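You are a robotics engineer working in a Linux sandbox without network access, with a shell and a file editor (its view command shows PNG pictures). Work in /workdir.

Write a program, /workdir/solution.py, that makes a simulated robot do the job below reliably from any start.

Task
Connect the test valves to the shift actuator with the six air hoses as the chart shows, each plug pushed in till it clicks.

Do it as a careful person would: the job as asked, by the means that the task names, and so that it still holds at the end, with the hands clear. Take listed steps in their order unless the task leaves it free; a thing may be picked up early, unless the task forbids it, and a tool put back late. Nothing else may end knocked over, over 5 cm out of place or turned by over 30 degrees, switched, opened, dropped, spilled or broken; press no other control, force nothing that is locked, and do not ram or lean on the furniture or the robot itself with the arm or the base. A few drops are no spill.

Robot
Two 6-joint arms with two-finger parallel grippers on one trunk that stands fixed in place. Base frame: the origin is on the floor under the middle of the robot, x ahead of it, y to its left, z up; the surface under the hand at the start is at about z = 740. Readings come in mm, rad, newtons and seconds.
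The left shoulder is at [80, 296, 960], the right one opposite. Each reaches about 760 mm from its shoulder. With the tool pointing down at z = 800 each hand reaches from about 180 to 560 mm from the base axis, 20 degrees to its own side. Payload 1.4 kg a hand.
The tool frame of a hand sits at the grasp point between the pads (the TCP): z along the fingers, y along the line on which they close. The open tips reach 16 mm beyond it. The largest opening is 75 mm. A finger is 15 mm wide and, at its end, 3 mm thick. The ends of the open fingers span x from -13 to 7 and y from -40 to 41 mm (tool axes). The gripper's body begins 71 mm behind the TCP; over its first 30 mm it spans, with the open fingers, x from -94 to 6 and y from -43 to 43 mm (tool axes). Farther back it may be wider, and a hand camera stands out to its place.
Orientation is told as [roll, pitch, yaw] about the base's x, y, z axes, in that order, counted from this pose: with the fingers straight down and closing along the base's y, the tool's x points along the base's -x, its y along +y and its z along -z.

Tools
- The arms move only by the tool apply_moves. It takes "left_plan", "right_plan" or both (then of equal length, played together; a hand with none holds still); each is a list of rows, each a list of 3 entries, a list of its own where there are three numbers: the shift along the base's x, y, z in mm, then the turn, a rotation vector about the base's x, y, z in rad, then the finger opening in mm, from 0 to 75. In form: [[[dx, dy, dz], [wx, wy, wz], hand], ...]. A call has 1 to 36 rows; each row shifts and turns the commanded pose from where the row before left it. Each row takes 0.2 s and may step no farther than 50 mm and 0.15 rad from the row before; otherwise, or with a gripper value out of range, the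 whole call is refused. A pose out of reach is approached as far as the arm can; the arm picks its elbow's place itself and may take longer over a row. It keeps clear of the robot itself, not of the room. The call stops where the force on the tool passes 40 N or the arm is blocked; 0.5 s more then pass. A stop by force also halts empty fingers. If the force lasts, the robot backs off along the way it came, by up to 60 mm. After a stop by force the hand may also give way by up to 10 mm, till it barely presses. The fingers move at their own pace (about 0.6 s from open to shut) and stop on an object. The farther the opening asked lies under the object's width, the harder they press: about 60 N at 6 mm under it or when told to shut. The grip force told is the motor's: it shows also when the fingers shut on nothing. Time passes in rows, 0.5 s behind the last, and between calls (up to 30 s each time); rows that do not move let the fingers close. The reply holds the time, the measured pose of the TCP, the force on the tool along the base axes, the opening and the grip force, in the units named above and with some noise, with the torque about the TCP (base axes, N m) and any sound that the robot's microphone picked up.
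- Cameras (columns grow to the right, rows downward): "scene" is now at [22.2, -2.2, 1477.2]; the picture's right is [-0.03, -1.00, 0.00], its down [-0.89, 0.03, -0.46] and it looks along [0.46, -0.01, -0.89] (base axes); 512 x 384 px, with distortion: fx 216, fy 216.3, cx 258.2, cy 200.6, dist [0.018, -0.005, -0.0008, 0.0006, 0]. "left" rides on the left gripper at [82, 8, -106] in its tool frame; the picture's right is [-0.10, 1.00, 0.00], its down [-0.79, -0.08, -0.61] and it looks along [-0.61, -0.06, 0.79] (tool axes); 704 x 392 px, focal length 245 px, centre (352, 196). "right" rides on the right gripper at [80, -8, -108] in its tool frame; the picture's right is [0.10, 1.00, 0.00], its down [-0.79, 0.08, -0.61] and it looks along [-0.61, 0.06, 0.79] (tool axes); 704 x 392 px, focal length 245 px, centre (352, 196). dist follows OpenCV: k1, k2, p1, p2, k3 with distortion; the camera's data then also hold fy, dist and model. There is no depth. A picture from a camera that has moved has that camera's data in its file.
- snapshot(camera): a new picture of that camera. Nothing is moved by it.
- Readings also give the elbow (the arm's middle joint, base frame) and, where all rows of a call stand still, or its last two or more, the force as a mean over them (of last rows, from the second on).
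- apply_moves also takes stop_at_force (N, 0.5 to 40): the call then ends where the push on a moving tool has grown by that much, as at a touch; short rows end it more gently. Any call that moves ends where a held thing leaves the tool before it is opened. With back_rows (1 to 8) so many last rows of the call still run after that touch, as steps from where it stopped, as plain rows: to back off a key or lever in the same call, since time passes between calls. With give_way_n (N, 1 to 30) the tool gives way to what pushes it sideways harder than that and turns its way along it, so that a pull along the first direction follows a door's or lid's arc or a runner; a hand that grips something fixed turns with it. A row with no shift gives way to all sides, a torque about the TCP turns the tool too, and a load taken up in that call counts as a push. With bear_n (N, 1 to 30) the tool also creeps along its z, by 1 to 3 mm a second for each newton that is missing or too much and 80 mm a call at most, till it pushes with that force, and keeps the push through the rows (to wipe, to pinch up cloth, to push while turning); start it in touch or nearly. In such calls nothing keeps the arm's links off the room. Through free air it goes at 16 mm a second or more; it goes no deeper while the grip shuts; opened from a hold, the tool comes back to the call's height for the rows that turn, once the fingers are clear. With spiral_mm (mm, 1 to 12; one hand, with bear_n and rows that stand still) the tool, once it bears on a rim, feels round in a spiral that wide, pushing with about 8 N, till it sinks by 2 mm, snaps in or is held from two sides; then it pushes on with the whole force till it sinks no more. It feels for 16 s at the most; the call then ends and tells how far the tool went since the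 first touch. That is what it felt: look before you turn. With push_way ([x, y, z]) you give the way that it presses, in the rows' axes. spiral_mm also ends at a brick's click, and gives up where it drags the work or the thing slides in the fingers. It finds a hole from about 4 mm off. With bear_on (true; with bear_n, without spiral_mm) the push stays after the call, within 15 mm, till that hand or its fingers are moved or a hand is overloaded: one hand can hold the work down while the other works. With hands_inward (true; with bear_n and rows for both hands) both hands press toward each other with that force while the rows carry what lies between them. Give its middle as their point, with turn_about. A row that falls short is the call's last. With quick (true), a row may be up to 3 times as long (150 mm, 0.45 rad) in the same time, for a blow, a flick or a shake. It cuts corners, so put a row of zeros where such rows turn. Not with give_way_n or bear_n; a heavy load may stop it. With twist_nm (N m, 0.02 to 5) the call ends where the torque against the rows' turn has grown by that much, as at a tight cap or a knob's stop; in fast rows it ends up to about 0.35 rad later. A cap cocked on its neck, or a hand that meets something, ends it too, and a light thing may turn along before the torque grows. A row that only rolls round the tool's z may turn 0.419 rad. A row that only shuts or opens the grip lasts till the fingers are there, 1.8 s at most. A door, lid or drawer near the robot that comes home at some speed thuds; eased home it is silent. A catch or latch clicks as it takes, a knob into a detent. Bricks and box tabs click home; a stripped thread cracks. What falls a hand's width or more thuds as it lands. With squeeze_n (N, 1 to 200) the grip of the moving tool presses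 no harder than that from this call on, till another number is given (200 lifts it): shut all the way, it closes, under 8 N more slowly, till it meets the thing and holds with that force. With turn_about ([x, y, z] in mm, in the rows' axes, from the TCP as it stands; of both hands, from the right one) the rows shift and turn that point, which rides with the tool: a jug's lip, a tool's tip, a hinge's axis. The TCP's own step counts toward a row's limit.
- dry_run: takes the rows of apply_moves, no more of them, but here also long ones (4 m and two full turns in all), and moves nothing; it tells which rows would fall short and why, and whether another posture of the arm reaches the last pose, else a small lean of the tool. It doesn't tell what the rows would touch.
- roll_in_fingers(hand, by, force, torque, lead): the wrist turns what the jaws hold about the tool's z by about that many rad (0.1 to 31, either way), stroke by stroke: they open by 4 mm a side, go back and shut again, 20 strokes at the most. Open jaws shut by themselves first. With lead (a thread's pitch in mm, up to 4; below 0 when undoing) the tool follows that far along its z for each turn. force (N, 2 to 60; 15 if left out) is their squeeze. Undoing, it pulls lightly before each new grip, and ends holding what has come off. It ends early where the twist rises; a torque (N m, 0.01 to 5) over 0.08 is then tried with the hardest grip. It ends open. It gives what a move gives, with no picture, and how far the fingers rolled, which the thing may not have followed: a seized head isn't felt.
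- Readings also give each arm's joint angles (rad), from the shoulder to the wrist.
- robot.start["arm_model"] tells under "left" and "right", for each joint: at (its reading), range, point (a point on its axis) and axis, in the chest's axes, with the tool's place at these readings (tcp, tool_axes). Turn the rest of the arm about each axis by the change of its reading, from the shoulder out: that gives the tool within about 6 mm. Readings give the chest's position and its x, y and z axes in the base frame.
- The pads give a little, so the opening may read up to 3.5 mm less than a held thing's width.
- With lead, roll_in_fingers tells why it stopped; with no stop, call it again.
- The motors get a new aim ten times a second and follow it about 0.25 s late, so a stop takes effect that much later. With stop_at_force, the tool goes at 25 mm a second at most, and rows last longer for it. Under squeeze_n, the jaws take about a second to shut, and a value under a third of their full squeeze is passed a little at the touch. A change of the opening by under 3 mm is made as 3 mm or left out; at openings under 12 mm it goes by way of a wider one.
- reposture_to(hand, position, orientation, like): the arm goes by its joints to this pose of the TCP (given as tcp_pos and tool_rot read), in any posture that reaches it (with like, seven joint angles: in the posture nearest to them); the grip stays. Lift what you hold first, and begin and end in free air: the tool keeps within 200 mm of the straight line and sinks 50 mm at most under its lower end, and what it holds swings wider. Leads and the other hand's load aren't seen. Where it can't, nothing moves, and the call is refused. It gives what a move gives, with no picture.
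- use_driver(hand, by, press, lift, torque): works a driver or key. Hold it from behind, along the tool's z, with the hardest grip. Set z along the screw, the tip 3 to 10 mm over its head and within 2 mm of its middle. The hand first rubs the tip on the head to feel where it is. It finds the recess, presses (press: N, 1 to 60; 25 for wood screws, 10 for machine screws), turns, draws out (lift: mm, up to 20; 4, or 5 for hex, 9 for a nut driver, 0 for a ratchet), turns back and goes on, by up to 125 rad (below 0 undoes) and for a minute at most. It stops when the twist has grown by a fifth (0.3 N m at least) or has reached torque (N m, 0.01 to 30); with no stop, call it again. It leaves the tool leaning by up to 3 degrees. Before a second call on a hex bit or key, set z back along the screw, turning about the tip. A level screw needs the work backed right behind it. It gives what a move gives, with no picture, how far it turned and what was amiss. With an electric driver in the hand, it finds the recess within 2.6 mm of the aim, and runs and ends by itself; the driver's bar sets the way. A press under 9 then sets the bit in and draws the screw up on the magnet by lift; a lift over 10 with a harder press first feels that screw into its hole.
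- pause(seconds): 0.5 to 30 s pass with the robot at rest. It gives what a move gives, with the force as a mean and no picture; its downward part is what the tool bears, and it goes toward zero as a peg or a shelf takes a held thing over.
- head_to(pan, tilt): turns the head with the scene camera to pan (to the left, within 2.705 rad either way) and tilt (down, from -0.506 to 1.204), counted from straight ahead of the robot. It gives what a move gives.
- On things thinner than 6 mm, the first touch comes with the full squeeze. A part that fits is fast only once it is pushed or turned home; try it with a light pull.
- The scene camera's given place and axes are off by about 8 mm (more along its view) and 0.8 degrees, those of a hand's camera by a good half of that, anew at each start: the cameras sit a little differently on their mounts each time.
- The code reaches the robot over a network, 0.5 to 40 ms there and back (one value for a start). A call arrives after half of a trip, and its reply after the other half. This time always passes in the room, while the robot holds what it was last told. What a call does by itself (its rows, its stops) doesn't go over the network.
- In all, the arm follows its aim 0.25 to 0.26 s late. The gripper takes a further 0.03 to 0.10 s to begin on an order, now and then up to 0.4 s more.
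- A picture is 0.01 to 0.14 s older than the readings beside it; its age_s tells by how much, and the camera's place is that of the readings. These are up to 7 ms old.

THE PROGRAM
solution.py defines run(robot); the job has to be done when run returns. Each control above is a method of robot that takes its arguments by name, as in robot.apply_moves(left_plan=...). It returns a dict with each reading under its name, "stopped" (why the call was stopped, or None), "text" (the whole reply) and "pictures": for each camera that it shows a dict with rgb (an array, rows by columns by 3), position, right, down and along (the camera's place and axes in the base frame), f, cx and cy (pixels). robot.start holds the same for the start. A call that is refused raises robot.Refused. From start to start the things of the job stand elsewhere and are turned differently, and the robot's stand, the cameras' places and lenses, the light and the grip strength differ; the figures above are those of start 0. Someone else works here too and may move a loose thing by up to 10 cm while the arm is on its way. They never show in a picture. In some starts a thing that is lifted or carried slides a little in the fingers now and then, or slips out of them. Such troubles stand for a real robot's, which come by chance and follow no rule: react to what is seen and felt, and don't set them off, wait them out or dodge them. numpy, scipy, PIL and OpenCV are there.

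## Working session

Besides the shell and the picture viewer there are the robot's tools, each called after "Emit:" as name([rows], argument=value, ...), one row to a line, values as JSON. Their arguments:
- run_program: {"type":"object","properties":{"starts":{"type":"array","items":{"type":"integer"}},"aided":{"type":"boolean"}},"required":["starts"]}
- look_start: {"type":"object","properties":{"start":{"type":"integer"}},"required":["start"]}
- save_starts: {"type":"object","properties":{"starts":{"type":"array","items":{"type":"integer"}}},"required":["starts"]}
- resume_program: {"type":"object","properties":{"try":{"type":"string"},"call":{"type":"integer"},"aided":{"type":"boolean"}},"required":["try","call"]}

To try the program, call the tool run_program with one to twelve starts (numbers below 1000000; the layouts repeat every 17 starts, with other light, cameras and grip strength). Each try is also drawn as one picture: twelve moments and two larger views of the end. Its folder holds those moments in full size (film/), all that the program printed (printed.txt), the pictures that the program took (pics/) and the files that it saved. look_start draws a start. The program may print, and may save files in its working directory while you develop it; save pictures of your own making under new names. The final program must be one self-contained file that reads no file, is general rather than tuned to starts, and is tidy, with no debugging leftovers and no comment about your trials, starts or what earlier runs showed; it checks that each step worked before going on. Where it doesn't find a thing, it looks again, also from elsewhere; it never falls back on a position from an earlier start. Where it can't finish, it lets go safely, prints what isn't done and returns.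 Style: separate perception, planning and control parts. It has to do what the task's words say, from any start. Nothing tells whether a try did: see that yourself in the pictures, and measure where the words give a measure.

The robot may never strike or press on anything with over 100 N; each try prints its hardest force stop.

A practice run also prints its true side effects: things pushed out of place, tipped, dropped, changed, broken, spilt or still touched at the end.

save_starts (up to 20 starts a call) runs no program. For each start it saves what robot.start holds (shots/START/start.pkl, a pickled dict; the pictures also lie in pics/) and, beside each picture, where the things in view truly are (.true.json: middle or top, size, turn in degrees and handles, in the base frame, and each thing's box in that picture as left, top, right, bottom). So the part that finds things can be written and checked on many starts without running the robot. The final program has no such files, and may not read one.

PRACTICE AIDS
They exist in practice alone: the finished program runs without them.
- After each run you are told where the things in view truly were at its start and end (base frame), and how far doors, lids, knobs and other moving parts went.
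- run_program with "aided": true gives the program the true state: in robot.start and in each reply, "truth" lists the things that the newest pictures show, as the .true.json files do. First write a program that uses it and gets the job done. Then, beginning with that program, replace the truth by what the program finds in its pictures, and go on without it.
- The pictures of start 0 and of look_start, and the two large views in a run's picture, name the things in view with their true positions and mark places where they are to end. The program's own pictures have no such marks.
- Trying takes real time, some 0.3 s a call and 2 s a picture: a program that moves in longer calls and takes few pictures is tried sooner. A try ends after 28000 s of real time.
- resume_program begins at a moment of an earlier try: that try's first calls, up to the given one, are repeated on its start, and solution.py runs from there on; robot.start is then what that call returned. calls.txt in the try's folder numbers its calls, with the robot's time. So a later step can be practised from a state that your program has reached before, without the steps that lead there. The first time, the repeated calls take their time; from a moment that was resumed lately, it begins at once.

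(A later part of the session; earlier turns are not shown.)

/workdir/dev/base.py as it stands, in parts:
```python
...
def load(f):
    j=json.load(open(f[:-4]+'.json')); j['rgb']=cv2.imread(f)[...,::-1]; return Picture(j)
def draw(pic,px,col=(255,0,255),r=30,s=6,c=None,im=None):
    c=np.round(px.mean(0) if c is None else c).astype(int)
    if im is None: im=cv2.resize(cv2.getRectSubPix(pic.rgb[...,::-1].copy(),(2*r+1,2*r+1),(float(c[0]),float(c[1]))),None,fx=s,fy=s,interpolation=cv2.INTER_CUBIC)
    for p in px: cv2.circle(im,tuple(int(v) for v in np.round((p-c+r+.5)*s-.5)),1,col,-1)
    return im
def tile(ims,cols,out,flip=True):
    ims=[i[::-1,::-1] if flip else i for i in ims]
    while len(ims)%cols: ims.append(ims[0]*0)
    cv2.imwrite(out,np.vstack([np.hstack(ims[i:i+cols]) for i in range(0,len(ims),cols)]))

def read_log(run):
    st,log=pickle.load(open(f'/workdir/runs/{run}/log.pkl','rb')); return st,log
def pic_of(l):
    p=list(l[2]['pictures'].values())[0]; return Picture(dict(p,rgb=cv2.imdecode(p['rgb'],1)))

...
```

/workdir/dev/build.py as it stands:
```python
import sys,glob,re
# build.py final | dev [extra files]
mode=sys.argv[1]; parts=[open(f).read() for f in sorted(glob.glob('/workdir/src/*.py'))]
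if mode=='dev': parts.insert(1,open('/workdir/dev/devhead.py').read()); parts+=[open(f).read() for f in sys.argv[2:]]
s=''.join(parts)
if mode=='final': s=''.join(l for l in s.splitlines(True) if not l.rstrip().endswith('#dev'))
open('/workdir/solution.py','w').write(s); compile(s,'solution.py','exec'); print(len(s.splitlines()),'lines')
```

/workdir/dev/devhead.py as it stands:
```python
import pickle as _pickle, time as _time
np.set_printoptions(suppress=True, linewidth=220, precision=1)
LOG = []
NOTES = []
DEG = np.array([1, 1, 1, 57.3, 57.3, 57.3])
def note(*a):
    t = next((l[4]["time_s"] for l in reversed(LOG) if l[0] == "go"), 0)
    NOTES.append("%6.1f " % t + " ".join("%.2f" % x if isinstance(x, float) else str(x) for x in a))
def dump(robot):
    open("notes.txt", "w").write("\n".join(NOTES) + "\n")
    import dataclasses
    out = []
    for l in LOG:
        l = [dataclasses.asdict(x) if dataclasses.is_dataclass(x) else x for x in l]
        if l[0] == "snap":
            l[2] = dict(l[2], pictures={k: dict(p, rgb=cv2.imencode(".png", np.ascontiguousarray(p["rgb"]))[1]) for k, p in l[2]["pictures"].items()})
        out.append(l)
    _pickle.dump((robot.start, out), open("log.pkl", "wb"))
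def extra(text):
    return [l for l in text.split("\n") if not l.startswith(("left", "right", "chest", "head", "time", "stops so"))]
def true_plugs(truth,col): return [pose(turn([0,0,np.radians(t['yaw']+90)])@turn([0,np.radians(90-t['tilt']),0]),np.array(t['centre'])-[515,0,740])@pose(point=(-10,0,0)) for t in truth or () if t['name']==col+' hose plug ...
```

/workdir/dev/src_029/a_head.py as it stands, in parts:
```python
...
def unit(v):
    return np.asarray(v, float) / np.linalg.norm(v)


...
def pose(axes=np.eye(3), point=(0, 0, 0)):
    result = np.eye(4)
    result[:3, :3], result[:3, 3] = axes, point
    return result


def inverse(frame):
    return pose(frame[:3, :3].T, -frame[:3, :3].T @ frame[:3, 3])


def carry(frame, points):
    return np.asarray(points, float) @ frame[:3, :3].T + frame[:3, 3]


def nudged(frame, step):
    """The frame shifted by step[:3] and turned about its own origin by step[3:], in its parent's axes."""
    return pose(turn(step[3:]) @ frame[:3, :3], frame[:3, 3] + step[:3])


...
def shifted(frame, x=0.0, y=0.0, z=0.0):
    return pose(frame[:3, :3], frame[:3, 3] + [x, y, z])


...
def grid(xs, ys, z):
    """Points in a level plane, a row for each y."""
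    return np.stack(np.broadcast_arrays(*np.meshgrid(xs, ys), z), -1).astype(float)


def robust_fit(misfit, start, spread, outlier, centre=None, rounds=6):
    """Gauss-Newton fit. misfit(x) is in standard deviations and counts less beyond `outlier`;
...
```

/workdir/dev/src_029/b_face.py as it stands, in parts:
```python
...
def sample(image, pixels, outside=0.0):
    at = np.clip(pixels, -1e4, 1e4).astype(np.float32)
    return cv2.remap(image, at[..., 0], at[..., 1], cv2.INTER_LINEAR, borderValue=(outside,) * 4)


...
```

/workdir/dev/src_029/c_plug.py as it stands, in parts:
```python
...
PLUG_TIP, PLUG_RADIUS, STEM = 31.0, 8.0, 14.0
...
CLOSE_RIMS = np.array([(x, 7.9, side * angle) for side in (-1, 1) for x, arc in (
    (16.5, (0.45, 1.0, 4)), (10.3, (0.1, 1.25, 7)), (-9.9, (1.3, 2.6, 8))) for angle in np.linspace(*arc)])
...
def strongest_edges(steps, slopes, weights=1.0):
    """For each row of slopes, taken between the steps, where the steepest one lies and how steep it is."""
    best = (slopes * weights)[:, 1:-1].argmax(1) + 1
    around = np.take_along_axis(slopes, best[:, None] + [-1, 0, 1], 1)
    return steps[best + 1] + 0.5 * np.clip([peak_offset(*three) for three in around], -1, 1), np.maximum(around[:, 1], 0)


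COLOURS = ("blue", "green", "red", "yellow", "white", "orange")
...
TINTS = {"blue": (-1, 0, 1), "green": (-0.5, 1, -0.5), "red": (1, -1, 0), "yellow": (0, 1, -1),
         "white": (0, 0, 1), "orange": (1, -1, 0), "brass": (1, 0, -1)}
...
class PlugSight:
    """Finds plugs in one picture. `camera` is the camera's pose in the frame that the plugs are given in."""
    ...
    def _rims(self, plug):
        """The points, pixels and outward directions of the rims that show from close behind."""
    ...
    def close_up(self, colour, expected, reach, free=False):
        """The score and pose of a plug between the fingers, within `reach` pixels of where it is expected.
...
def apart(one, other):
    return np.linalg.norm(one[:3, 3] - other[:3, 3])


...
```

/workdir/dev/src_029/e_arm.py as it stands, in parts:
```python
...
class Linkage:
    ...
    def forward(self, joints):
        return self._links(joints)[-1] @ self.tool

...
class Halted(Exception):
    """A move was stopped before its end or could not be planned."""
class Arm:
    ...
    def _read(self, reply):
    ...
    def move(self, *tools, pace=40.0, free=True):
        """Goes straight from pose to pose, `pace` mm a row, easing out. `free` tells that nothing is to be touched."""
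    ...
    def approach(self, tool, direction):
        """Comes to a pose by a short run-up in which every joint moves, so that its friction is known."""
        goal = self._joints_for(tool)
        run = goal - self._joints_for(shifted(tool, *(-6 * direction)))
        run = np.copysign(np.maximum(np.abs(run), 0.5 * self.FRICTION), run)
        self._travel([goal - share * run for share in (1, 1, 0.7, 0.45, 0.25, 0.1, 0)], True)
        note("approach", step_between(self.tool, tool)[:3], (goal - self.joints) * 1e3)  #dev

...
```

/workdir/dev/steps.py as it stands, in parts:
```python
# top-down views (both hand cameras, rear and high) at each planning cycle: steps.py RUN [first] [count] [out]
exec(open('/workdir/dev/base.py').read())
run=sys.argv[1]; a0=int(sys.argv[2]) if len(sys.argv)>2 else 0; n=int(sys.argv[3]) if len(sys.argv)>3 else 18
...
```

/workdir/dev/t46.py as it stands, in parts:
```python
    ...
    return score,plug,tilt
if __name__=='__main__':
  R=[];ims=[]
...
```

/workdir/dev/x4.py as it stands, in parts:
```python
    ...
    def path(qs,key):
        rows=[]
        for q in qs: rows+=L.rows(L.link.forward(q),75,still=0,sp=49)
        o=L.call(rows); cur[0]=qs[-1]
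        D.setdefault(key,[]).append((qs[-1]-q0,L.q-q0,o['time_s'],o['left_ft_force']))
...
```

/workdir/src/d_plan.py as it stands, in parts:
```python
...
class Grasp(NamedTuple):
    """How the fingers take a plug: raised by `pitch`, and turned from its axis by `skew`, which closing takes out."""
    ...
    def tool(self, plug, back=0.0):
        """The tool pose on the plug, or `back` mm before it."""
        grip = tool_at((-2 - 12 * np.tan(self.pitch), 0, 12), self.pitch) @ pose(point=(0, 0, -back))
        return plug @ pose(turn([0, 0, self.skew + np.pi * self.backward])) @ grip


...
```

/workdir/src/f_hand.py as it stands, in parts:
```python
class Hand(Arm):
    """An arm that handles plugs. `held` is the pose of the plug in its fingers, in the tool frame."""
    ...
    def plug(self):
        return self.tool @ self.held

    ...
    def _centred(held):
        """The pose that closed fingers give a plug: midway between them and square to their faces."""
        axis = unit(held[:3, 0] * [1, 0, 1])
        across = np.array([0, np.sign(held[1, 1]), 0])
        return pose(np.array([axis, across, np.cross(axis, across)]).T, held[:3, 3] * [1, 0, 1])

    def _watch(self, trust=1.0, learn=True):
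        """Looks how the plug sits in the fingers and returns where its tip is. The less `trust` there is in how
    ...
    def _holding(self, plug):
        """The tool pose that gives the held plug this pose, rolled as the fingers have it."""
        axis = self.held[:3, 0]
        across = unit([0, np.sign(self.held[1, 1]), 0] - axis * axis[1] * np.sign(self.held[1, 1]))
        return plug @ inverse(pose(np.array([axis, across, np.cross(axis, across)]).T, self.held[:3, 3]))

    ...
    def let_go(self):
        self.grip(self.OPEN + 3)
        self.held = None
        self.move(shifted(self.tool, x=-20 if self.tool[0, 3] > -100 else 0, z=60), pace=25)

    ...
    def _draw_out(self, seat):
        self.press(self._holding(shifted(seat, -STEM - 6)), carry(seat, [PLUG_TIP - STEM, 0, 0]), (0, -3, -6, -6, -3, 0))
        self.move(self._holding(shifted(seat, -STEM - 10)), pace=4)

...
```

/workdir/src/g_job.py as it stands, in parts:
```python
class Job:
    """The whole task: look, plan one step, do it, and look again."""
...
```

```bash
cd /workdir && cat > dev/x8.py <<'E'

_count = [0]
def _spiral_in(self, seat):
    self._watch()
    k = _count[0]; _count[0] += 1
    offset = 2.8 * np.array([np.cos(k * 2.4), np.sin(k * 2.4)])
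    for attempt in range(3):
        touching = shifted(seat, -STEM, *offset)
        hole = carry(touching, [PLUG_TIP, 0, 0])
        sight = unit(hole - (self._holding(touching) @ self.calibration.mount)[:3, 3])
        self.approach(self._holding(shifted(touching, *(-4.5 * sight))), sight)
        self._watch()
        self.move(*(self._holding(shifted(touching, *way)) for way in (sight,)), pace=2, free=False)
        reading = self.linkage.forward(self.joints)
        way = reading[:3, :3] @ self.tool[:3, :3].T @ [1, 0, 0]
        reply = self.robot.apply_moves(**{self.hand + "_plan": [[[0, 0, 0], [0, 0, 0], 0]] * 3}, bear_n=24, spiral_mm=4, push_way=way.tolist())
        self.aim = self._read(reply); self.leaning = np.zeros(6)
        self.clicks += "snap" in reply["text"]
        LOG.append(("go", self.hand, self.aim, self.joints, reply))
        note("SPIRAL", offset, reply["stopped"], extra(reply["text"]), self.force)
        try: self._watch(learn=False)
        except Halted as e: note("X", e)
        if self.clicks:
            return self.let_go()
        self._draw_out(seat)
        offset = offset * 0
    self.move(self._holding(shifted(seat, x=-STEM - 10)), pace=4, free=False)
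    raise Halted("the plug did not go in")
Hand.plug_in = _spiral_in
Job.STEPS = 12
E
python dev/build.py dev dev/x8.py
```

```text
1713 lines
```

Emit:
run_program(starts=[7], aided=true)

```text
start 7: the program ran to its end; ended at 1341 s after 496 calls; force stops 1, the hardest at 40 N; side effects: none; picture: runs/031_start7/film.png
truly, at the start (base frame, mm): blue air hose middle [342.0, 203.0, 743.0]; blue hose plug middle [475.0, 216.0, 748.0], turned -102.0 degrees; blue hose plug middle [458.0, 137.0, 748.0], turned -102.0 degrees; green air hose middle [319.0, -10.0, 744.0]; green hose plug middle [445.0, -24.0, 748.0], turned -115.0 degrees; green hose plug middle [427.0, -95.0, 748.0], turned -114.0 degrees; red air hose middle [380.0, 387.0, 743.0]; red hose plug middle [505.0, 340.0, 748.0], turned -128.0 degrees; red hose plug middle [456.0, 277.0, 748.0], turned -128.0 degrees; yellow air hose middle [341.0, -200.0, 743.0]; yellow hose plug middle [462.0, -143.0, 748.0], turned -83.0 degrees; yellow hose plug middle [472.0, -223.0, 748.0], turned -83.0 degrees; white air hose middle [335.0, 74.0, 744.0]; white hose plug middle [466.0, 98.0, 748.0], turned -95.0 degrees; white hose plug middle [457.0, 19.0, 748.0], turned -100.0 degrees; orange air hose middle [320.0, -360.0, 743.0]
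truly, at the end (base frame, mm): blue air hose middle [360.0, 227.0, 748.0]; blue hose plug middle [501.0, 249.0, 779.0], turned -88.0 degrees; blue hose plug middle [457.0, 134.0, 748.0], turned -115.0 degrees; green air hose middle [363.0, 82.0, 744.0]; green hose plug middle [491.0, 208.0, 748.0], turned -65.0 degrees; green hose plug middle [427.0, -95.0, 748.0], turned -144.0 degrees; red air hose middle [379.0, 388.0, 743.0]; red hose plug middle [505.0, 340.0, 748.0], turned -128.0 degrees; red hose plug middle [457.0, 283.0, 748.0], turned -124.0 degrees; yellow air hose middle [352.0, -202.0, 743.0]; yellow hose plug middle [462.0, -143.0, 748.0], turned -85.0 degrees; yellow hose plug middle [491.0, -208.0, 748.0], turned -78.0 degrees; white air hose middle [338.0, 73.0, 744.0]; white hose plug middle [471.0, 87.0, 748.0], turned -96.0 degrees; white hose plug middle [457.0, 19.0, 748.0], turned -98.0 degrees; orange air hose middle [320.0, -360.0, 743.0]
0 seated {('left', 250.0): 4, ('right', -211.0): 3, ('left', 90.0): 3, ('left', 210.0): 2}
Not connected: valve 1, valve 2, valve 3, valve 4, valve 5, valve 6, SPLIT A, SPLIT B, GEAR A, GEAR B, RANGE A, RANGE B
```

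```bash
cd /workdir && grep -A1 "SPIRAL" runs/031_start7/notes.txt | grep -v look | sed -E 's/ +/ /g' | cut -c1-420 | head -12; grep -A2 SPIRAL runs/031_start7/notes.txt | grep held | sed -E 's/ +/ /g' | cut -c1-150 | head -24
```

```text
 147.2 SPIRAL [2.8 0. ] None ['the left tool went since the first touch: [3.4, -0.6, 0.2]'] [-15.3 -2.9 9. ]
--
 170.4 SPIRAL [0. 0.] None ['the left tool went since the first touch: [17.4, -2.6, 14.1]'] [-19.4 0.4 -3.9]
--
 195.7 SPIRAL [0. 0.] None ['the left tool went since the first touch: [8.1, -0.6, 3.7]'] [-21.2 0.7 -4. ]
--
 261.7 SPIRAL [-2.1 1.9] None ['the right tool went since the first touch: [6.6, 0.2, 5.8]'] [-15.7 -1.2 3.4]
--
 289.0 SPIRAL [-0. 0.] None ['the right tool went since the first touch: [3.0, 0.1, 2.4]'] [-13.2 -0.4 4.8]
--
 316.2 SPIRAL [-0. 0.] None ['the right tool went since the first touch: [0.6, -1.3, 0.9]'] [-12.6 3. -9. ]
--
 147.2 held 0.98 tip [ 0.1 252.6 14. ] axis [ -0.9 -17.2] grip [-8.3 0.5 12.9] [0.1 0.7 0.4 0.7 0.5 0.9] F [-15.3 -2.9 9. ] 14.60 0 free [10. -0.4 0.3
 170.4 held 0.55 tip [ 25.2 252.5 53.3] axis [-0.7 -6.1] grip [-7.8 0.1 23.3] [ 6.3 -0.1 -5. 2.3 -66.9 -3.2] F [-19.4 0.4 -3.9] 14.60 0 free [ 5.7 3.3
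 195.7 held 0.54 tip [ 18.6 251.9 66.6] axis [ 2.6 -2. ] grip [ 2.9 -1.7 17.5] [ 0.4 1.6 0.8 4.3 -77.9 -0.4] F [-21.2 0.7 -4. ] 14.60 0 free [ 5.4 -7.
 261.7 held 0.88 tip [ 5.8 -210.8 36.2] axis [ 1.7 -15.2] grip [-8.9 0.2 13.8] [ 0.8 0.6 -0.5 -1.1 4.4 0. ] F [-15.7 -1.2 3.4] 14.60 0 free [ 9.5 -2.7
 289.0 held 0.94 tip [ 9.6 -211.1 37.7] axis [-1. -6.6] grip [-8.9 0.5 13.2] [ 0.8 0.2 -0.2 -0.2 3.6 0. ] F [-13.2 -0.4 4.8] 14.60 0 free [ 9.5 -1.9 -
 316.2 held 0.98 tip [ 6.5 -210.6 38.4] axis [ 2.3 -9.7] grip [-8.1 0.5 11.8] [-1.1 0.4 0.6 3.2 3.8 0.9] F [-12.6 3. -9. ] 14.60 0 free [ 9.8 -2.1 6.2
 371.1 held 0.92 tip [ -0.1 -211. 12.9] axis [ -0.1 -17.6] grip [-8.4 0.3 13. ] [ 0.1 0.2 0.9 -1.5 2.9 -0.7] F [-12.3 -0.9 -1.2] 14.60 0 free [ 9.2 0.
 383.7 SPIRAL [ 0. -0.] stopped in row 3 (right hand): it sank and bears again, or is held from two sides; the commanded pose is now the measured one 
 383.7 held 0.94 tip [ 8.9 -211. 38. ] axis [ 1.1 -7.6] grip [-8.4 0.6 13. ] [ 0.2 0.6 0.6 -0.9 4.6 0.2] F [2. 0.5 0.5] 14.60 0 free [ 9.5 -0.5 -2.6] 
 406.1 held 0.91 tip [ 3.5 -211.7 40.3] axis [ 0.4 -10.9] grip [-5.9 0.5 12.8] [-1.1 0.4 1.5 -2.2 1. -1.1] F [-14.6 -1.6 3.3] 14.60 0 free [ 9.1 -1.3 
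 457.9 held 0.87 tip [ 4. -210.8 37.7] axis [ 0.2 -15.8] grip [-8.8 0.4 11.3] [-0. 0.1 0.2 -2.5 4. 0.8] F [-15.4 -1. 1.3] 14.60 0 free [ 9.3 0.9 -4.7]
 471.3 SPIRAL [0. 0.] stopped in row 3 (right hand): it sank and bears again, or is held from two sides; the commanded pose is now the measured one ['
 471.3 held 0.92 tip [ 9.6 -210.9 37.6] axis [ 0.3 -6.8] grip [-8.9 0.7 11.4] [ 0.8 -0.1 -0. -0.6 4.9 0.3] F [ 1.3 0.1 -0.6] 14.60 0 free [ 9.5 1. -4.
 493.9 held 0.86 tip [ 4.3 -211. 36.9] axis [ 1. -16.] grip [-8.9 0.4 11.6] [ 0.4 -0.4 -0.5 -2.5 4.2 0.7] F [-15.4 -1.8 2.4] 15.00 0 free [ 9.3 0.8 -5
 560.0 held 0.95 tip [ 1.1 246.4 12.6] axis [ -0.5 -16.6] grip [-9.9 0. 12.6] [-0.3 0.3 -1.2 1.1 -5.2 1. ] F [-12.1 -0.2 -2.6] 14.60 0 free [9.5 3.8 3
 586.4 held 0.96 tip [ 7.5 250.4 41.3] axis [ 1.6 -4.1] grip [-9.9 -0.4 11.9] [ 0.5 0.6 0.1 4.3 -3.8 1.1] F [-14.7 4.5 0.1] 14.60 0 free [9.6 3.2 2.1]
 613.0 held 0.99 tip [ 7.3 250. 40.1] axis [-0. -7.] grip [-9.8 -0.5 11. ] [ 0.5 -0.1 0.5 2. -1. 0.7] F [-13.5 5.8 -2.9] 14.60 0 free [ 9.9 4.3 -1.1] 
 670.8 held 0.93 tip [ -0.9 247.9 13. ] axis [ -2.2 -17.1] grip [-8.7 -0.2 13. ] [ 0.2 0.8 0.6 -1.9 2.4 0.3] F [-12.6 -4.6 10.8] 15.00 0 free [10. 1.4
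 740.2 held 0.93 tip [ 6.7 89.7 41.6] axis [-3.1 -2.7] grip [-5.1 -0.4 11.8] [-1.2 -0.1 1.3 3.3 -1.5 -0.3] F [-15.7 1.2 7.7] 14.60 0 free [ 9.4 -2.2 -
 765.6 held 0.97 tip [ 7.8 89.8 41.1] axis [ 1.6 -1.3] grip [-5. -0.6 11.5] [-1.2 0.2 1.6 5.7 0.4 -0.5] F [-12.6 7.3 7. ] 14.60 0 free [ 9.7 -1.3 -0.2
 791.1 held 0.89 tip [ 7.5 89.8 40.2] axis [-0.9 -7.3] grip [-4.9 -0.5 11. ] [-1.2 0.1 2.3 -0. 2.3 0.1] F [-9. 3. 9.3] 15.00 0 free [ 9.1 -0.2 -2.4] 
 833.8 held 0.83 tip [-2.3 92.8 29.1] axis [0.3 3.9] grip [-2.1 -0.9 12.3] [-2.3 0.8 1.8 1.1 1.1 -0.7] F [-8.1 2.5 -0.7] 15.00 0 free [ 8.5 -3.1 -9.3]
 862.2 held 0.74 tip [ 5.5 90.1 38.1] axis [ -2.7 -11.2] grip [-1.9 -0.8 11.6] [-0.9 0. 2.7 2.1 8.1 0.1] F [-8.1 -3.6 2.4] 14.60 0 free [ 8.3 -1.4 -4.
 888.0 held 0.86 tip [ 5.8 90.1 39.5] axis [ 2.5 -1.6] grip [-1.9 -0.9 11.6] [-1.2 0.2 2. 2.2 5.7 -0.4] F [-13.6 3.8 1.1] 14.60 0 free [ 9.1 -1.7 -2.6
```

```bash
cd /workdir && cat > dev/mkheld3.py <<'E'
# in-hand sequences with pick-time prior and truth
exec(open('/workdir/dev/base.py').read()); import re
arr=lambda l:[np.array(x.split(),float) for x in re.findall(r'\[([-\d. e+]+)\]',l)]
seqs=[]
for d in sorted(sum((glob.glob(f'runs/{p}*') for p in sys.argv[1:]),[])):
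    run=os.path.basename(d); st,log=read_log(run); steps=iter([l for l in log if l[0]=='step']); cur=None
    for line in open(f'runs/{run}/notes.txt'):
        p=line.split()
        if len(p)<2: continue
        if p[1]=='STEP': s=next(steps); cur=None
        if p[1]=='look': last=log[int(p[2])-1]
        if p[1]=='down' and s[4] is not None and s[3][2,3]<20:
            tool=Grasp(.55).tool(np.eye(4))@nudged(np.eye(4),arr(line)[0]/DEG); cur=dict(run=run,t=p[0],col=s[2],hand=s[1],sock=s[4],prior=Hand._centred(inverse(tool)),looks=[]); seqs.append(cur)
        if p[1]=='held' and cur and len(cur['looks'])<6:
            tool=last[6]@inverse(last[7]); T=true_plugs(last[2].get('truth'),cur['col']); true=min(T,key=lambda t:apart(t,tool)) if T else None
            pic=list(last[2]['pictures'].values())[0]
            if T and apart(true,tool)<40: cur['looks'].append(dict(l=(0,0,dict(pictures={0:pic})),cam=last[6],tool=tool,true=true,t=p[0]))
seqs=[s for s in seqs if s['looks']]
pickle.dump(seqs,open('dev/held3.pkl','wb')); print(len(seqs),sum(len(s['looks']) for s in seqs))
E
python dev/mkheld3.py 028 029 030 && cat > dev/t56.py <<'E'
exec(open('/workdir/dev/base.py').read())
S=pickle.load(open('dev/held3.pkl','rb')); R=[]
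def errs(k,plug):
    t=carry(k['true'],[31,0,0]); e=carry(plug,[31,0,0])-t; u=unit(t-k['cam'][:3,3]); up=unit([0,0,1]-u*u[2])
    return e@u,e@np.cross(up,u),e@up,(plug[2,0]-k['true'][2,0])*57.3
for n,s in enumerate(S):
    for i,k in enumerate(s['looks'][:3]):
        sight=PlugSight(pic_of(k['l']),k['cam']); ex=k['tool']@s['prior']
        a=sight.close_up(s['col'],ex,(6,16)); b=sight.close_up(s['col'],ex,(6,16),True)
        R.append((n,i,COLOURS.index(s['col']),a[0],*errs(k,a[1]),b[0],*errs(k,b[1])))
R=np.array(R); np.save('dev/r56.npy',R); np.set_printoptions(precision=2)
for name,c in (('prior',4),('free',9)):
    print(name,'median',np.median(R[:,c:c+4],0),'p50',np.percentile(abs(R[:,c:c+4]),50,0),'p80',np.percentile(abs(R[:,c:c+4]),80,0),'p95',np.percentile(abs(R[:,c:c+4]),95,0),'max',abs(R[:,c:c+4]).max(0))
    for j,col in enumerate(COLOURS): m=R[:,2]==j; print('   ',col,np.median(R[m,c:c+4],0),np.percentile(abs(R[m,c:c+4]),90,0))
E
python dev/t56.py
```

```text
191 854
prior median [ 0.89  0.08  0.06 -0.21] p50 [1.06 0.29 0.36 0.56] p80 [2.46 0.57 0.71 1.36] p95 [ 5.61  1.04  5.65 10.06] max [41.37 26.03 21.71 23.9 ]
    blue [1.07 0.12 0.07 0.04] [3.66 0.8  3.2  8.82]
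    green [ 0.67  0.15  0.23 -0.08] [3.08 0.68 2.77 6.44]
    red [ 1.87 -0.15 -0.11 -0.34] [3.46 0.61 0.72 1.41]
    yellow [ 0.54  0.05 -0.19 -0.87] [3.17 0.91 2.46 4.06]
    white [ 0.94  0.14  0.19 -0.18] [3.34 0.8  0.83 1.13]
numpy/_core/fromnumeric.py:3860: RuntimeWarning: Mean of empty slice.
  return _methods._mean(a, axis=axis, dtype=dtype,
numpy/_core/_methods.py:136: RuntimeWarning: invalid value encountered in divide
  ret = um.true_divide(
Traceback (most recent call last):
  File "/workdir/dev/t56.py", line 14, in <module>
    for j,col in enumerate(COLOURS): m=R[:,2]==j; print('   ',col,np.median(R[m,c:c+4],0),np.percentile(abs(R[m,c:c+4]),90,0))
                                                                                          ~~~~~~~~~~~~~^^^^^^^^^^^^^^^^^^^^^^
IndexError: index -1 is out of bounds for axis 0 with size 0
```

```bash
cd /workdir && sed -i 's/enumerate(COLOURS): m=R/enumerate(COLOURS[:5]): m=R/' dev/t56.py && python dev/t56.py | tail -6; python - <<'E'
exec(open('/workdir/dev/base.py').read())
S=pickle.load(open('dev/held3.pkl','rb')); R=np.load('dev/r56.npy'); np.set_printoptions(precision=1)
for r in R:
    if r[1]==0 and (abs(r[6])>1.2 or abs(r[4])>4 or abs(r[11])>1.5 or abs(r[9])>6):
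        s=S[int(r[0])]; print(int(r[0]),s['run'][:3],s['run'][9:],s['t'],s['col'],len(s['looks']),'prior %.2f'%r[3],r[4:8],'free %.2f'%r[8],r[9:])
E
```

```text
free median [-0.77  0.06  0.05 -0.56] p50 [1.3  0.28 0.46 1.08] p80 [2.74 0.54 0.89 2.09] p95 [4.7  0.89 2.01 3.93] max [38.28 24.79 23.5  40.51]
    blue [0.24 0.13 0.14 0.58] [2.22 0.7  1.31 2.74]
    green [-0.8   0.14  0.07 -0.56] [3.   0.68 1.   2.24]
    red [-1.07 -0.15 -0.28 -1.26] [2.63 0.56 0.96 2.82]
    yellow [-0.63 -0.02 -0.15 -0.97] [4.93 0.79 2.2  4.45]
    white [-1.79  0.13  0.23 -0.43] [3.95 0.74 1.46 2.06]
9 028 5 1245.2 blue 6 prior 0.60 [ 6.9 -3.9  8.8 21.3] free 0.71 [-1.3 -3.7 -0.4 -1.1]
26 029 1 439.2 white 6 prior 0.71 [-5.4  0.1 -0.2 -0.6] free 0.71 [-1.1  0.2  0.4  0.9]
27 029 1 521.8 blue 5 prior 0.59 [ 3.9  0.4  5.5 16.3] free 0.77 [ 2.2  0.5 -0.9 -0.3]
37 029 10 493.4 green 6 prior 0.86 [1.  1.2 1.4 2.4] free 0.88 [ 0.6  0.8 -0.2 -1.6]
46 029 11 338.1 red 5 prior 0.91 [-2.8  0.3 -1.4 -4. ] free 0.91 [ 3.6  0.4 -0.5 -1.3]
48 029 11 456.7 green 5 prior 0.92 [ 1.6 -0.3  2.3  6.4] free 0.96 [-1.6  0.4 -1.2 -1.7]
57 029 12 461.3 red 4 prior 0.91 [ 0.9 -0.2  0.2 -1.5] free 0.92 [ 0.4 -0.4 -1.6 -6.1]
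58 029 12 496.0 red 5 prior 0.97 [ 2.7 -0.7 -0.7 -0.5] free 0.97 [-2.1 -0.8 -1.5 -2.8]
59 029 12 610.8 white 5 prior 0.72 [41.3 -5.7 14.8 -7. ] free 0.89 [35.1 -5.8 16.6 -0.3]
66 029 2 384.7 red 5 prior 0.83 [ 6.1  0.3 -0.  -0. ] free 0.89 [-0.8  0.  -0.5 -1.4]
68 029 2 522.1 blue 5 prior 0.75 [ 1.2  9.1  2.7 10.4] free 0.76 [-0.1  8.6 -1.3  0.2]
87 029 4 443.6 yellow 6 prior 0.77 [ 1.3  1.   5.3 13.8] free 0.87 [-0.4 -0.1 -0.3 -0.7]
95 029 6 503.6 blue 3 prior 0.93 [ 3.8 -1.1 -1.2 -0.2] free 0.98 [-1.1 -1.3 -1.7 -1.9]
96 029 6 624.2 red 4 prior 0.84 [ 4.1 -0.1  0.4  0.3] free 0.86 [-1.  -0.1 -0.  -1.5]
98 029 6 791.1 green 6 prior 0.84 [13.7 24.9  7.1  6.6] free 0.85 [10.6 24.   4.4  0.1]
115 029 8 361.1 yellow 6 prior 0.67 [ 0.7 -0.4  0.7 -0.3] free 0.86 [ 18.6  -0.9  -3.2 -14.2]
116 029 8 493.4 yellow 5 prior 0.78 [ 7.8 -0.2 -0.1 -0.5] free 0.86 [-3.  -0.  -1.4 -4.4]
128 029 9 544.1 yellow 4 prior 0.73 [-0.6 -0.1  5.8 14.4] free 0.92 [ 2.2 -0.4  0.3  0.6]
132 030 13 282.6 green 4 prior 0.94 [ 1.2 -0.1  4.1  7.8] free 0.97 [ 3.1 -0.   1.7  1.5]
134 030 13 400.0 blue 5 prior 0.99 [ 1.4 -0.3  2.1  4.5] free 0.99 [ 1.3 -0.4  1.3  2.6]
146 030 14 504.6 red 4 prior 0.87 [ 4.1 -0.2  0.8 -0.4] free 0.90 [-0.6 -0.3  0.6 -0.8]
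148 030 14 643.4 yellow 6 prior 0.95 [-10.   -0.9  -0.3  -3.6] free 0.94 [-5.7 -1.3 -2.7 -8.5]
152 030 15 548.3 green 5 prior 0.88 [-6.1 -0.8  1.3  1.6] free 0.91 [ 1.4 -0.7  0.4 -1.4]
153 030 15 827.4 white 1 prior 0.32 [  7.4 -19.4   8.1  13.8] free 0.37 [  1.6 -18.7   5.3   7.1]
154 030 15 865.3 red 6 prior 0.87 [-2.4 -0.7 -0.2 -0.9] free 0.89 [ 8.6 -0.4 -0.8 -3.3]
155 030 15 982.2 white 6 prior 0.46 [ 17.3 -22.6  11.4  11.3] free 0.64 [ 18.8 -22.5   8.    1.7]
156 030 15 1046.4 yellow 4 prior 0.78 [ 4.2  0.5 11.2 23.4] free 0.94 [0.9 0.4 4.2 5.8]
166 030 16 645.8 green 2 prior 0.36 [ 2.6  1.4  5.3 22. ] free 0.55 [4.5 0.6 1.5 2.1]
167 030 16 683.6 green 5 prior 0.51 [ 5.1  0.6  8.4 23.1] free 0.72 [5.  0.7 2.7 2.5]
168 030 16 896.7 blue 5 prior 0.78 [2.7 0.  3.1 7.9] free 0.79 [-0.8 -0.1 -0.4 -0.7]
176 030 3 510.0 blue 6 prior 0.96 [-7.5  0.7 -0.2 -1.1] free 0.96 [8.3 0.5 2.2 5.4]
179 030 3 925.8 blue 4 prior 0.63 [ 5.1  0.3  6.7 17. ] free 0.77 [0.9 0.6 0.1 0.4]
186 030 8 380.6 yellow 6 prior 0.72 [-0.  -0.7  0.5 -0.2] free 0.88 [ 21.5  -1.3  -2.8 -12.5]
190 030 8 756.1 yellow 5 prior 0.73 [ 12.7 -21.8   9.3   5.4] free 0.88 [ 18.9 -22.4   6.   -2.6]
```

```bash
cd /workdir && cat > dev/t57.py <<'E'
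exec(open('/workdir/dev/base.py').read())
S=pickle.load(open('dev/held3.pkl','rb')); ims=[]
for n in map(int,sys.argv[1:]):
    s=S[n]; k=s['looks'][0]; pic=pic_of(k['l']); sight=PlugSight(pic,k['cam']); ex=k['tool']@s['prior']
    b=sight.close_up(s['col'],ex,(6,16),True)[1]; c=np.round(sight._rims(ex)[1].mean(0))
    raw=draw(pic,np.zeros((0,2)),c=c,r=32,s=4)
    im=draw(pic,sight._rims(k['true'])[1],(0,255,0),c=c,r=32,s=4); im=draw(pic,sight._rims(b)[1],(255,0,255),c=c,r=32,s=4,im=im)
    ims+=[raw,im]
tile(ims,6,'v/m.png')
E
python dev/t57.py 115 186 148 176 154 57 98 190 155 68 59 167
```

```text
(no output)
```

View /workdir/v/m.png

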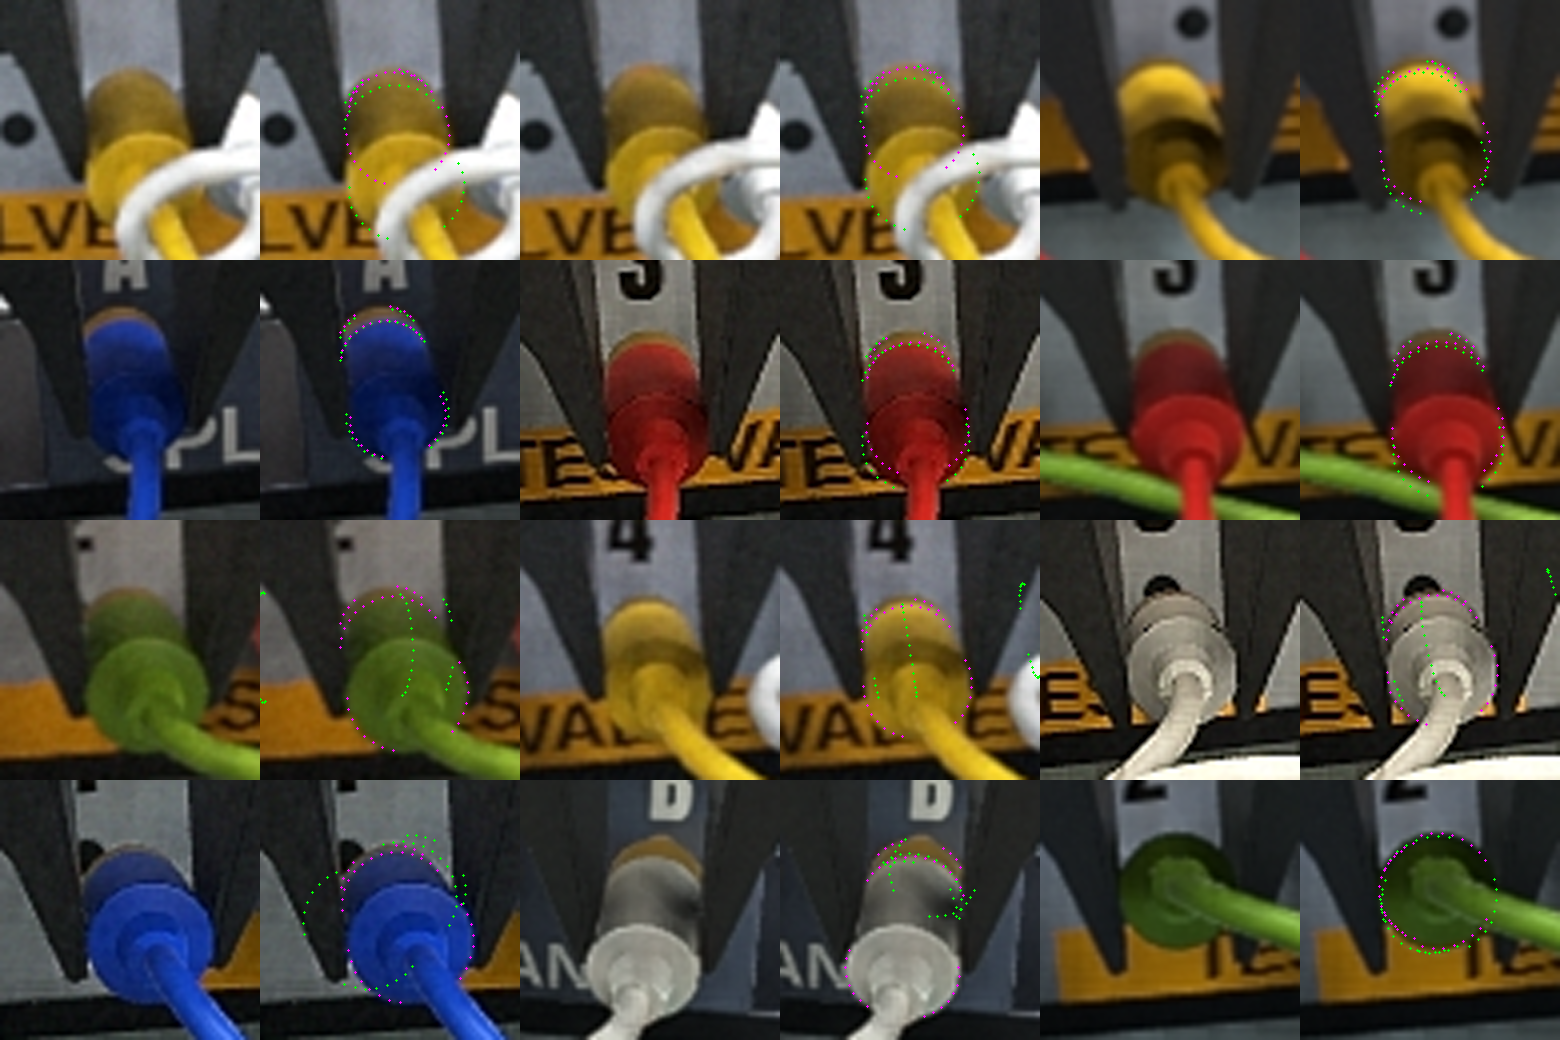

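```bash
cd /workdir && cat > dev/t58.py <<'E'
exec(open('/workdir/dev/base.py').read())
S=pickle.load(open('dev/held3.pkl','rb')); R=[]
PIV=np.array([-2.,0,0])
for n,s in enumerate(S):
    k=s['looks'][0]; d=inverse(k['tool']@s['prior'])@k['true']
    if abs(d[1,0])>.15: continue
    R.append((n,*(carry(d,PIV)-PIV),np.degrees(d[2,0]),np.degrees(d[1,0])))
R=np.array(R); print(len(R),np.median(R,0),np.percentile(abs(R-np.median(R,0)),68,0))
for r in R:
    if abs(r[1]-np.median(R[:,1]))>3 or abs(r[3])>2 or abs(r[4])>4: print(r, S[int(r[0])]['col'])
E
python dev/t58.py
```

```text
186 [93.5 -0.8 -0.2 -0.1  0.4 -0. ] [65.3  1.1  0.8  1.   0.7  0.6]
[  9.   -7.3  -1.2   4.9 -21.3   7.1] blue
[22.   2.5 -0.8  1.2  1.  -0. ] yellow
[26.   5.2  0.3 -1.5  0.4  3.8] white
[ 27.   -4.3   0.    5.  -16.2   0.4] blue
[46.   3.2 -1.4  0.   3.7  1. ] red
[48.  -2.   2.4  2.7 -6.8 -0.4] green
[54.   3.1 -2.  -0.5  2.  -0.4] green
[59.  21.5 -1.5  0.1  6.7  6.8] white
[66.  -5.7 -1.3  0.9  0.3 -0. ] red
[ 87.   -2.3  -1.2   2.7 -13.9  -0.8] yellow
[96.  -4.  -0.1  0.6  0.1 -0.2] red
[116.   -7.3  -0.5  -0.9   0.8   0.4] yellow
[128.   -0.7  -0.7   2.  -14.5   1.1] yellow
[132.   -2.3  -0.1   1.3  -8.2  -0.5] green
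[134.   -1.9   0.1   1.4  -5.   -0.1] blue
[146.   -4.1  -0.2   0.2   0.5  -0.3] red
[148.    9.8   0.4  -2.8   3.2   2.9] yellow
[152.    5.4  -1.2   1.6  -1.8   2.7] green
[154.    2.4  -0.3  -2.2   0.7  -0.5] red
[156.   -5.3  -0.3   7.9 -23.5  -2.3] yellow
[166.   -1.9  -0.5   5.5 -22.   -0.1] green
[167.   -5.1  -0.2   7.5 -23.1  -0.1] green
[168.   -3.3   0.1   1.9  -8.2  -1.4] blue
[173.   -0.    0.   -2.    1.5  -0.1] green
[175.   -1.8  -0.8   2.6   0.7  -1. ] white
[176.    7.1  -0.1  -0.    1.   -0.8] blue
[179.   -5.7  -0.2   5.6 -17.    0.2] blue
```

```bash
cd /workdir && awk '$1>=865 && $1<=965 && !/look|approach|loose|plan/' runs/030_start15/notes.txt | sed -E 's/ +/ /g; s/axis/ax/; s/14\.[0-9]+ //' | cut -c1-150 | head -24;  awk '$1>=380 && $1<=450 && !/look|approach|loose|plan/' runs/030_start8/notes.txt | sed -E 's/ +/ /g; s/axis/ax/; s/14\.[0-9]+ //' | cut -c1-150 | head -12
```

```text
 865.3 down 0 [-0.3 1.2 -0.7 -0.3 -0.4 -0.1]
 866.7 width 14.80
 870.6 held 0.87 tip [ -2.7 170. 43.3] ax [-0.8 -3.3] grip [-19.9 0.9 15.8] [ 7.4 -0.7 -1.9 0.1 3.3 0.2] F [-3.9 2. 0.8] 0 free [ 8.9 10.2 2.6] ADOPT
 873.2 held 0.87 tip [ -5.8 167.9 39.6] ax [ 0.3 -0.3] grip [-19.9 1. 15.9] [ 7.2 -0.3 -1.7 -0.1 3.3 0.3] F [-3.5 1.8 0.5] 0 free [ 9.5 -4.3 -4.2] 
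 875.8 held 0.86 tip [ -5.7 170.6 40.5] ax [-0.1 0.2] grip [-19.9 0.9 15.9] [ 7.3 -0.4 -1.1 -0. 2.8 -0.1] F [-3.3 1.7 0.6] 0 free [ 9.3 -3.5 -5. ] 
 878.4 held 0.87 tip [ -4. 169.9 42.3] ax [-0.3 -0.1] grip [-19.9 0.9 15.8] [ 8. 0.1 -1.2 -0. 3.1 -0.3] F [-3.7 1.1 1.1] 0 free [ 8.7 -2.2 -0.7] 
 880.5 touch (0, 0) [-0.1 -1. -0.2] [ 5.1 169.5 40.1]
 881.9 held 0.88 tip [ 7.6 168.9 40.8] ax [ 0.2 -0.7] grip [-19.9 0.9 15.8] [ 7.6 -0.2 -1.3 0. 3.7 0.2] F [-13.8 1.3 2.1] 0 free [ 8.9 -0.8 0.4] 
 884.1 pushed 0.00 [ 0.1 -0.7 0. ] 0
 884.1 held 0.87 tip [ 7.6 168.9 40.8] ax [-0.2 -0.8] grip [-19.9 1. 15.7] [ 7.6 -0. -1.2 0.1 3.8 -0.2] F [ 0.1 -0.7 0. ] 0 free [ 8.7 -1.4 -0.4] 
 886.6 pushed 0.04 [ 0. -1.2 0.1] 0
 886.6 held 0.87 tip [ 7.5 169.3 40.9] ax [-0.3 -2.5] grip [-19.9 0.9 15.9] [ 7.5 -0.5 -1.5 0.4 3.5 -0.3] F [ 0. -1.2 0.1] 0 free [ 8.9 -2.4 -3.4] 
 889.3 pushed -0.04 [ 1.8 -1.5 -3.2] 0
 889.3 held 0.88 tip [ 16.9 169.8 38.7] ax [0.4 3.1] grip [-19.9 0.9 17.1] [ 7.9 -0.4 -1.5 -0.8 -0.1 0.4] F [ 1.8 -1.5 -3.2] 0 free [ 8.9 -3.2 -0.6] 
 893.3 held 0.95 tip [-12. 176.5 41.4] ax [0.6 1.8] grip [-15.6 0.7 16.7] [ 4.1 0.2 -0.6 0.8 -1.8 0.6] F [ 3.3 -1. -2. ] 0 free [ 9.6 -3.7 -1.9] ADOPT
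 895.9 held 0.88 tip [ -1.7 169.6 42.9] ax [ 0.6 -6.6] grip [-18. 1. 13.6] [ 4.5 -0.8 0.3 0. 5.6 0.6] F [-4.1 1.9 0.6] 0 free [8.9 0.6 7.1] ADOPT
 898.7 held 0.87 tip [ -2.7 170.5 41.7] ax [-0.6 -0.3] grip [-18.1 0.8 13.7] [ 4.2 -0.3 0.8 0. 5.3 0.4] F [-3.4 0.8 1.3] 0 free [8.7 3.2 1.6] 
 901.0 touch (0, 0.6) [ 0.1 -0.1 0.4] [ 5. 169.5 39.9]
 902.3 held 0.88 tip [ 8.8 169.7 37.4] ax [-0.1 -0.3] grip [-18.1 0.9 13.8] [ 4.7 -0.2 0.5 0.1 5.3 -0.1] F [-11.4 0.7 1.1] 0 free [8.7 1.5 3.1] 
 905.6 pushed 0.00 [-3.9 0. 1.4] 0
 905.6 held 0.86 tip [ 12. 169.7 37.6] ax [-0.1 -0.4] grip [-18.1 0.9 13.8] [ 4.9 -0.2 -0.3 0.1 5.4 -0.1] F [-3.9 0. 1.4] 0 free [ 8.8 -2. -3.4] 
 908.3 pushed 0.04 [-0.2 -0.9 -0.5] 0
 908.3 held 0.87 tip [ 170.1 37.3] ax [ 0.5 -2.6] grip [-18. 1.1 13.8] [ 4.1 -0.2 0.2 0.3 5.6 0.5] F [-0.2 -0.9 -0.5] 14.80 0 free [ 9. -2.2 -3.4] 
 910.8 pushed -0.04 [ 1.3 -0.5 -4.7] 0
 380.6 down 0 [-1.4 -0. 1.1 0.2 0.1 -0.4]
 381.9 width 14.80
 385.7 held 0.73 tip [-12.2 109.9 54.8] ax [-1.6 0.8] grip [-7.4 0.6 11.7] [-0.2 -0.3 0.6 -3.5 0.3 -0.7] F [-3.4 -1.9 1.5] 0 free [ 8.9 20.3 13. ] 
 388.2 held 0.72 tip [ -4. 116.4 43.6] ax [-1.9 0.3] grip [-7.4 0.3 11.9] [ 0.1 0.2 0.6 -2.7 0.8 -0.9] F [-4.4 -1.4 1.3] 0 free [ 8.9 20.3 14.4] 
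 390.7 held 0.70 tip [ -3.9 118.9 42.2] ax [-0.2 -0.2] grip [-7.4 0.5 11.6] [ 0.1 0. 0.3 -2.4 0.2 -0.2] F [-3.9 -2.6 0.7] 0 free [ 8.9 18.3 10.7] 
 393.1 held 0.71 tip [ -1.6 120.5 43.8] ax [-0.8 0.8] grip [-7.4 0.6 11.8] [-0.6 -0.2 0.6 -1.7 0.3 0.1] F [-4.1 -4. 1.2] 0 free [ 8.7 20.4 11.9] 
 395.8 touch (0, 0) [-3.3 -3.1 -9. ] [ 0.4 122.1 37.8]
 397.1 held 0.75 tip [ 0.3 121.9 38. ] ax [-1. -1.2] grip [-7.3 0.4 11.9] [ 0.3 0.3 0.5 -0.3 0.2 0. ] F [-15.3 -4.6 1.8] 0 free [ 8.7 16.9 10.5] 
 399.6 held 0.70 tip [ -0.1 122.6 44.2] ax [-0.6 0.5] grip [-7.4 0.5 11.5] [-0.1 -0.1 0.1 -1.4 0.5 -0.6] F [-4. -5.5 0.8] 0 free [ 8.7 22.5 11.7] 
 402.0 held 0.70 tip [ -1.1 124.2 43.9] ax [0.5 0.6] grip [-7.4 0.5 11.4] [-0.1 -0. 0.8 -1.5 0.4 0.5] F [-3.2 -5.7 0.7] 0 free [ 8.7 18.5 11.6] 
 404.4 held 0.70 tip [ -1.2 123.8 43.4] ax [-0.7 0.5] grip [-7.4 0.5 11.7] [-0.2 0. 0.4 -0.9 0.5 0.3] F [-3.4 -4.7 1.4] 0 free [ 8.6 20.9 11.3] 
 406.6 touch (0, 0.6) [-2.2 -2.3 -5.8] [ 0.2 124.9 38.7]
```

```bash
cd /workdir && cat > dev/t59.py <<'E'
exec(open('/workdir/dev/base.py').read())
S=pickle.load(open('dev/held3.pkl','rb'))
def errs(k,plug):
    t=carry(k['true'],[31,0,0]); e=carry(plug,[31,0,0])-t; u=unit(t-k['cam'][:3,3]); up=unit([0,0,1]-u*u[2])
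    return e@u,e@np.cross(up,u),e@up,(plug[2,0]-k['true'][2,0])*57.3
def close(self,colour,expected,reach,spread,bias,pivot,tilts=np.arange(-0.16,0.41,0.08),pen=0.0):
    brass, paint = (np.maximum(self.rgb @ np.float32(TINTS[name]), 0) for name in ("brass", colour))
    shifts = grid(*(np.arange(-r, r + 1) for r in reach), 0).reshape(-1, 3)[:, :2]
    def tint(spots): return np.where(CLOSE_RIMS[:, :1] > 15, sample(brass, spots), sample(paint, spots))
    P=pose(point=pivot)
    def moved(step): return expected@P@nudged(np.eye(4),step[:6])@inverse(P)
    def best_shift(tilt):
        _, pixels, out = self._rims(moved(np.r_[0,0,0,0,tilt,0]))
        inside, outside = (tint((pixels + k * out)[:, None] + shifts) for k in (-1.5, 1.5))
        scores = np.clip((inside - outside) / (inside + outside + 20) / 0.4, -1, 1).mean(0)
        merits = scores + 0.5 * np.clip((inside - outside) / 150, -1, 1).mean(0)-pen*abs(tilt)
        return merits.max(), scores[merits.argmax()], shifts[merits.argmax()], tilt
    _, score, shift, tilt = max(map(best_shift,tilts),key=lambda f:f[0])
    shift = shift / self.picture.focal * carry(inverse(self.camera), expected[:3, 3])[2]
    step=np.r_[expected[:3,:3].T@self.camera[:3,:2]@shift,0,tilt,0,0]
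    for search in (2.5,2,1.5):
        points, pixels, out = self._rims(moved(step))
        steps = np.arange(-search - 1, search + 1.1, 0.5)
        tints = tint(pixels[:, None] + steps[:, None] * out[:, None])
        offsets, slopes = strongest_edges(steps, tints[:, :-2] - tints[:, 2:])
        edges=pixels+offsets[:,None]*out; noise=0.25+3/(slopes+.1)
        step,_=robust_fit(lambda s:(((self.picture.pixels(points,inverse(moved(s))@self.camera)-edges)*out).sum(1)+s[6])/noise,step,[*spread,bias],1.5,np.zeros(7),4)
    return score,moved(step),step
D=[]
for n,s in enumerate(S):
    for i,k in enumerate(s['looks'][:3]):
        if abs((inverse(k['tool']@s['prior'])@k['true'])[1,0])<.1: D.append((n,i,s,k,PlugSight.__new__(PlugSight)))
        else: continue
        g=D[-1][-1]; g.picture=pic_of(k['l']); g.camera=k['cam']; g.rgb=g.picture.rgb
np.set_printoptions(precision=2)
def rep(name,R):
    R=np.array(R); print(name,'med',np.median(R,0),'p80',np.percentile(abs(R),80,0),'p95',np.percentile(abs(R),95,0),'p99',np.percentile(abs(R),99,0))
if __name__=='__main__':
  rep('old free',[errs(k,g.close_up(s['col'],k['tool']@s['prior'],(6,16),True)[1]) for n,i,s,k,g in D])
  for sp,b,pv in (([3,4,1.2,.001,.1,.02],.001,(0,0,0)),([3,4,1.2,.001,.1,.02],1,(0,0,0)),([3,4,1.2,.001,.1,.02],1,(15,0,10)),([2,4,.8,.001,.1,.02],1,(15,0,10)),([1,4,.5,.001,.1,.02],1,(15,0,10))):
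    rep(f'{sp[0],sp[2],b,pv}',[errs(k,close(g,s['col'],k['tool']@s['prior'],(6,16),sp,b,pv)[1]) for n,i,s,k,g in D])
E
time python dev/t59.py
```

```text
old free med [-0.8   0.06  0.03 -0.56] p80 [2.62 0.52 0.87 2.04] p95 [4.16 0.78 1.67 3.75] p99 [20.71  1.39  3.65 11.61]
(3, 1.2, 0.001, (0, 0, 0)) med [-0.59  0.07  0.05 -0.41] p80 [2.16 0.52 0.77 1.79] p95 [3.65 0.82 1.45 3.22] p99 [11.54  1.29  3.7   8.68]
(3, 1.2, 1, (0, 0, 0)) med [-0.08  0.06 -0.02 -0.45] p80 [1.91 0.52 0.88 1.82] p95 [4.74 0.82 1.61 3.4 ] p99 [11.78  1.58  2.73  9.18]
(3, 1.2, 1, (15, 0, 10)) med [-0.1   0.07 -0.03 -0.46] p80 [1.58 0.5  0.87 1.85] p95 [2.92 0.81 1.66 3.6 ] p99 [ 6.51  1.78  3.48 10.14]
(2, 0.8, 1, (15, 0, 10)) med [ 0.12  0.07 -0.02 -0.4 ] p80 [1.52 0.5  0.84 1.78] p95 [3.22 0.8  1.61 3.32] p99 [ 6.33  1.89  2.88 10.64]
(1, 0.5, 1, (15, 0, 10)) med [ 0.43  0.06  0.03 -0.26] p80 [1.68 0.52 0.83 1.76] p95 [3.34 0.81 1.54 3.26] p99 [ 6.84  1.76  4.2  12.19]
real	1m7.357s
user	1m6.562s
sys	0m1.060s
```

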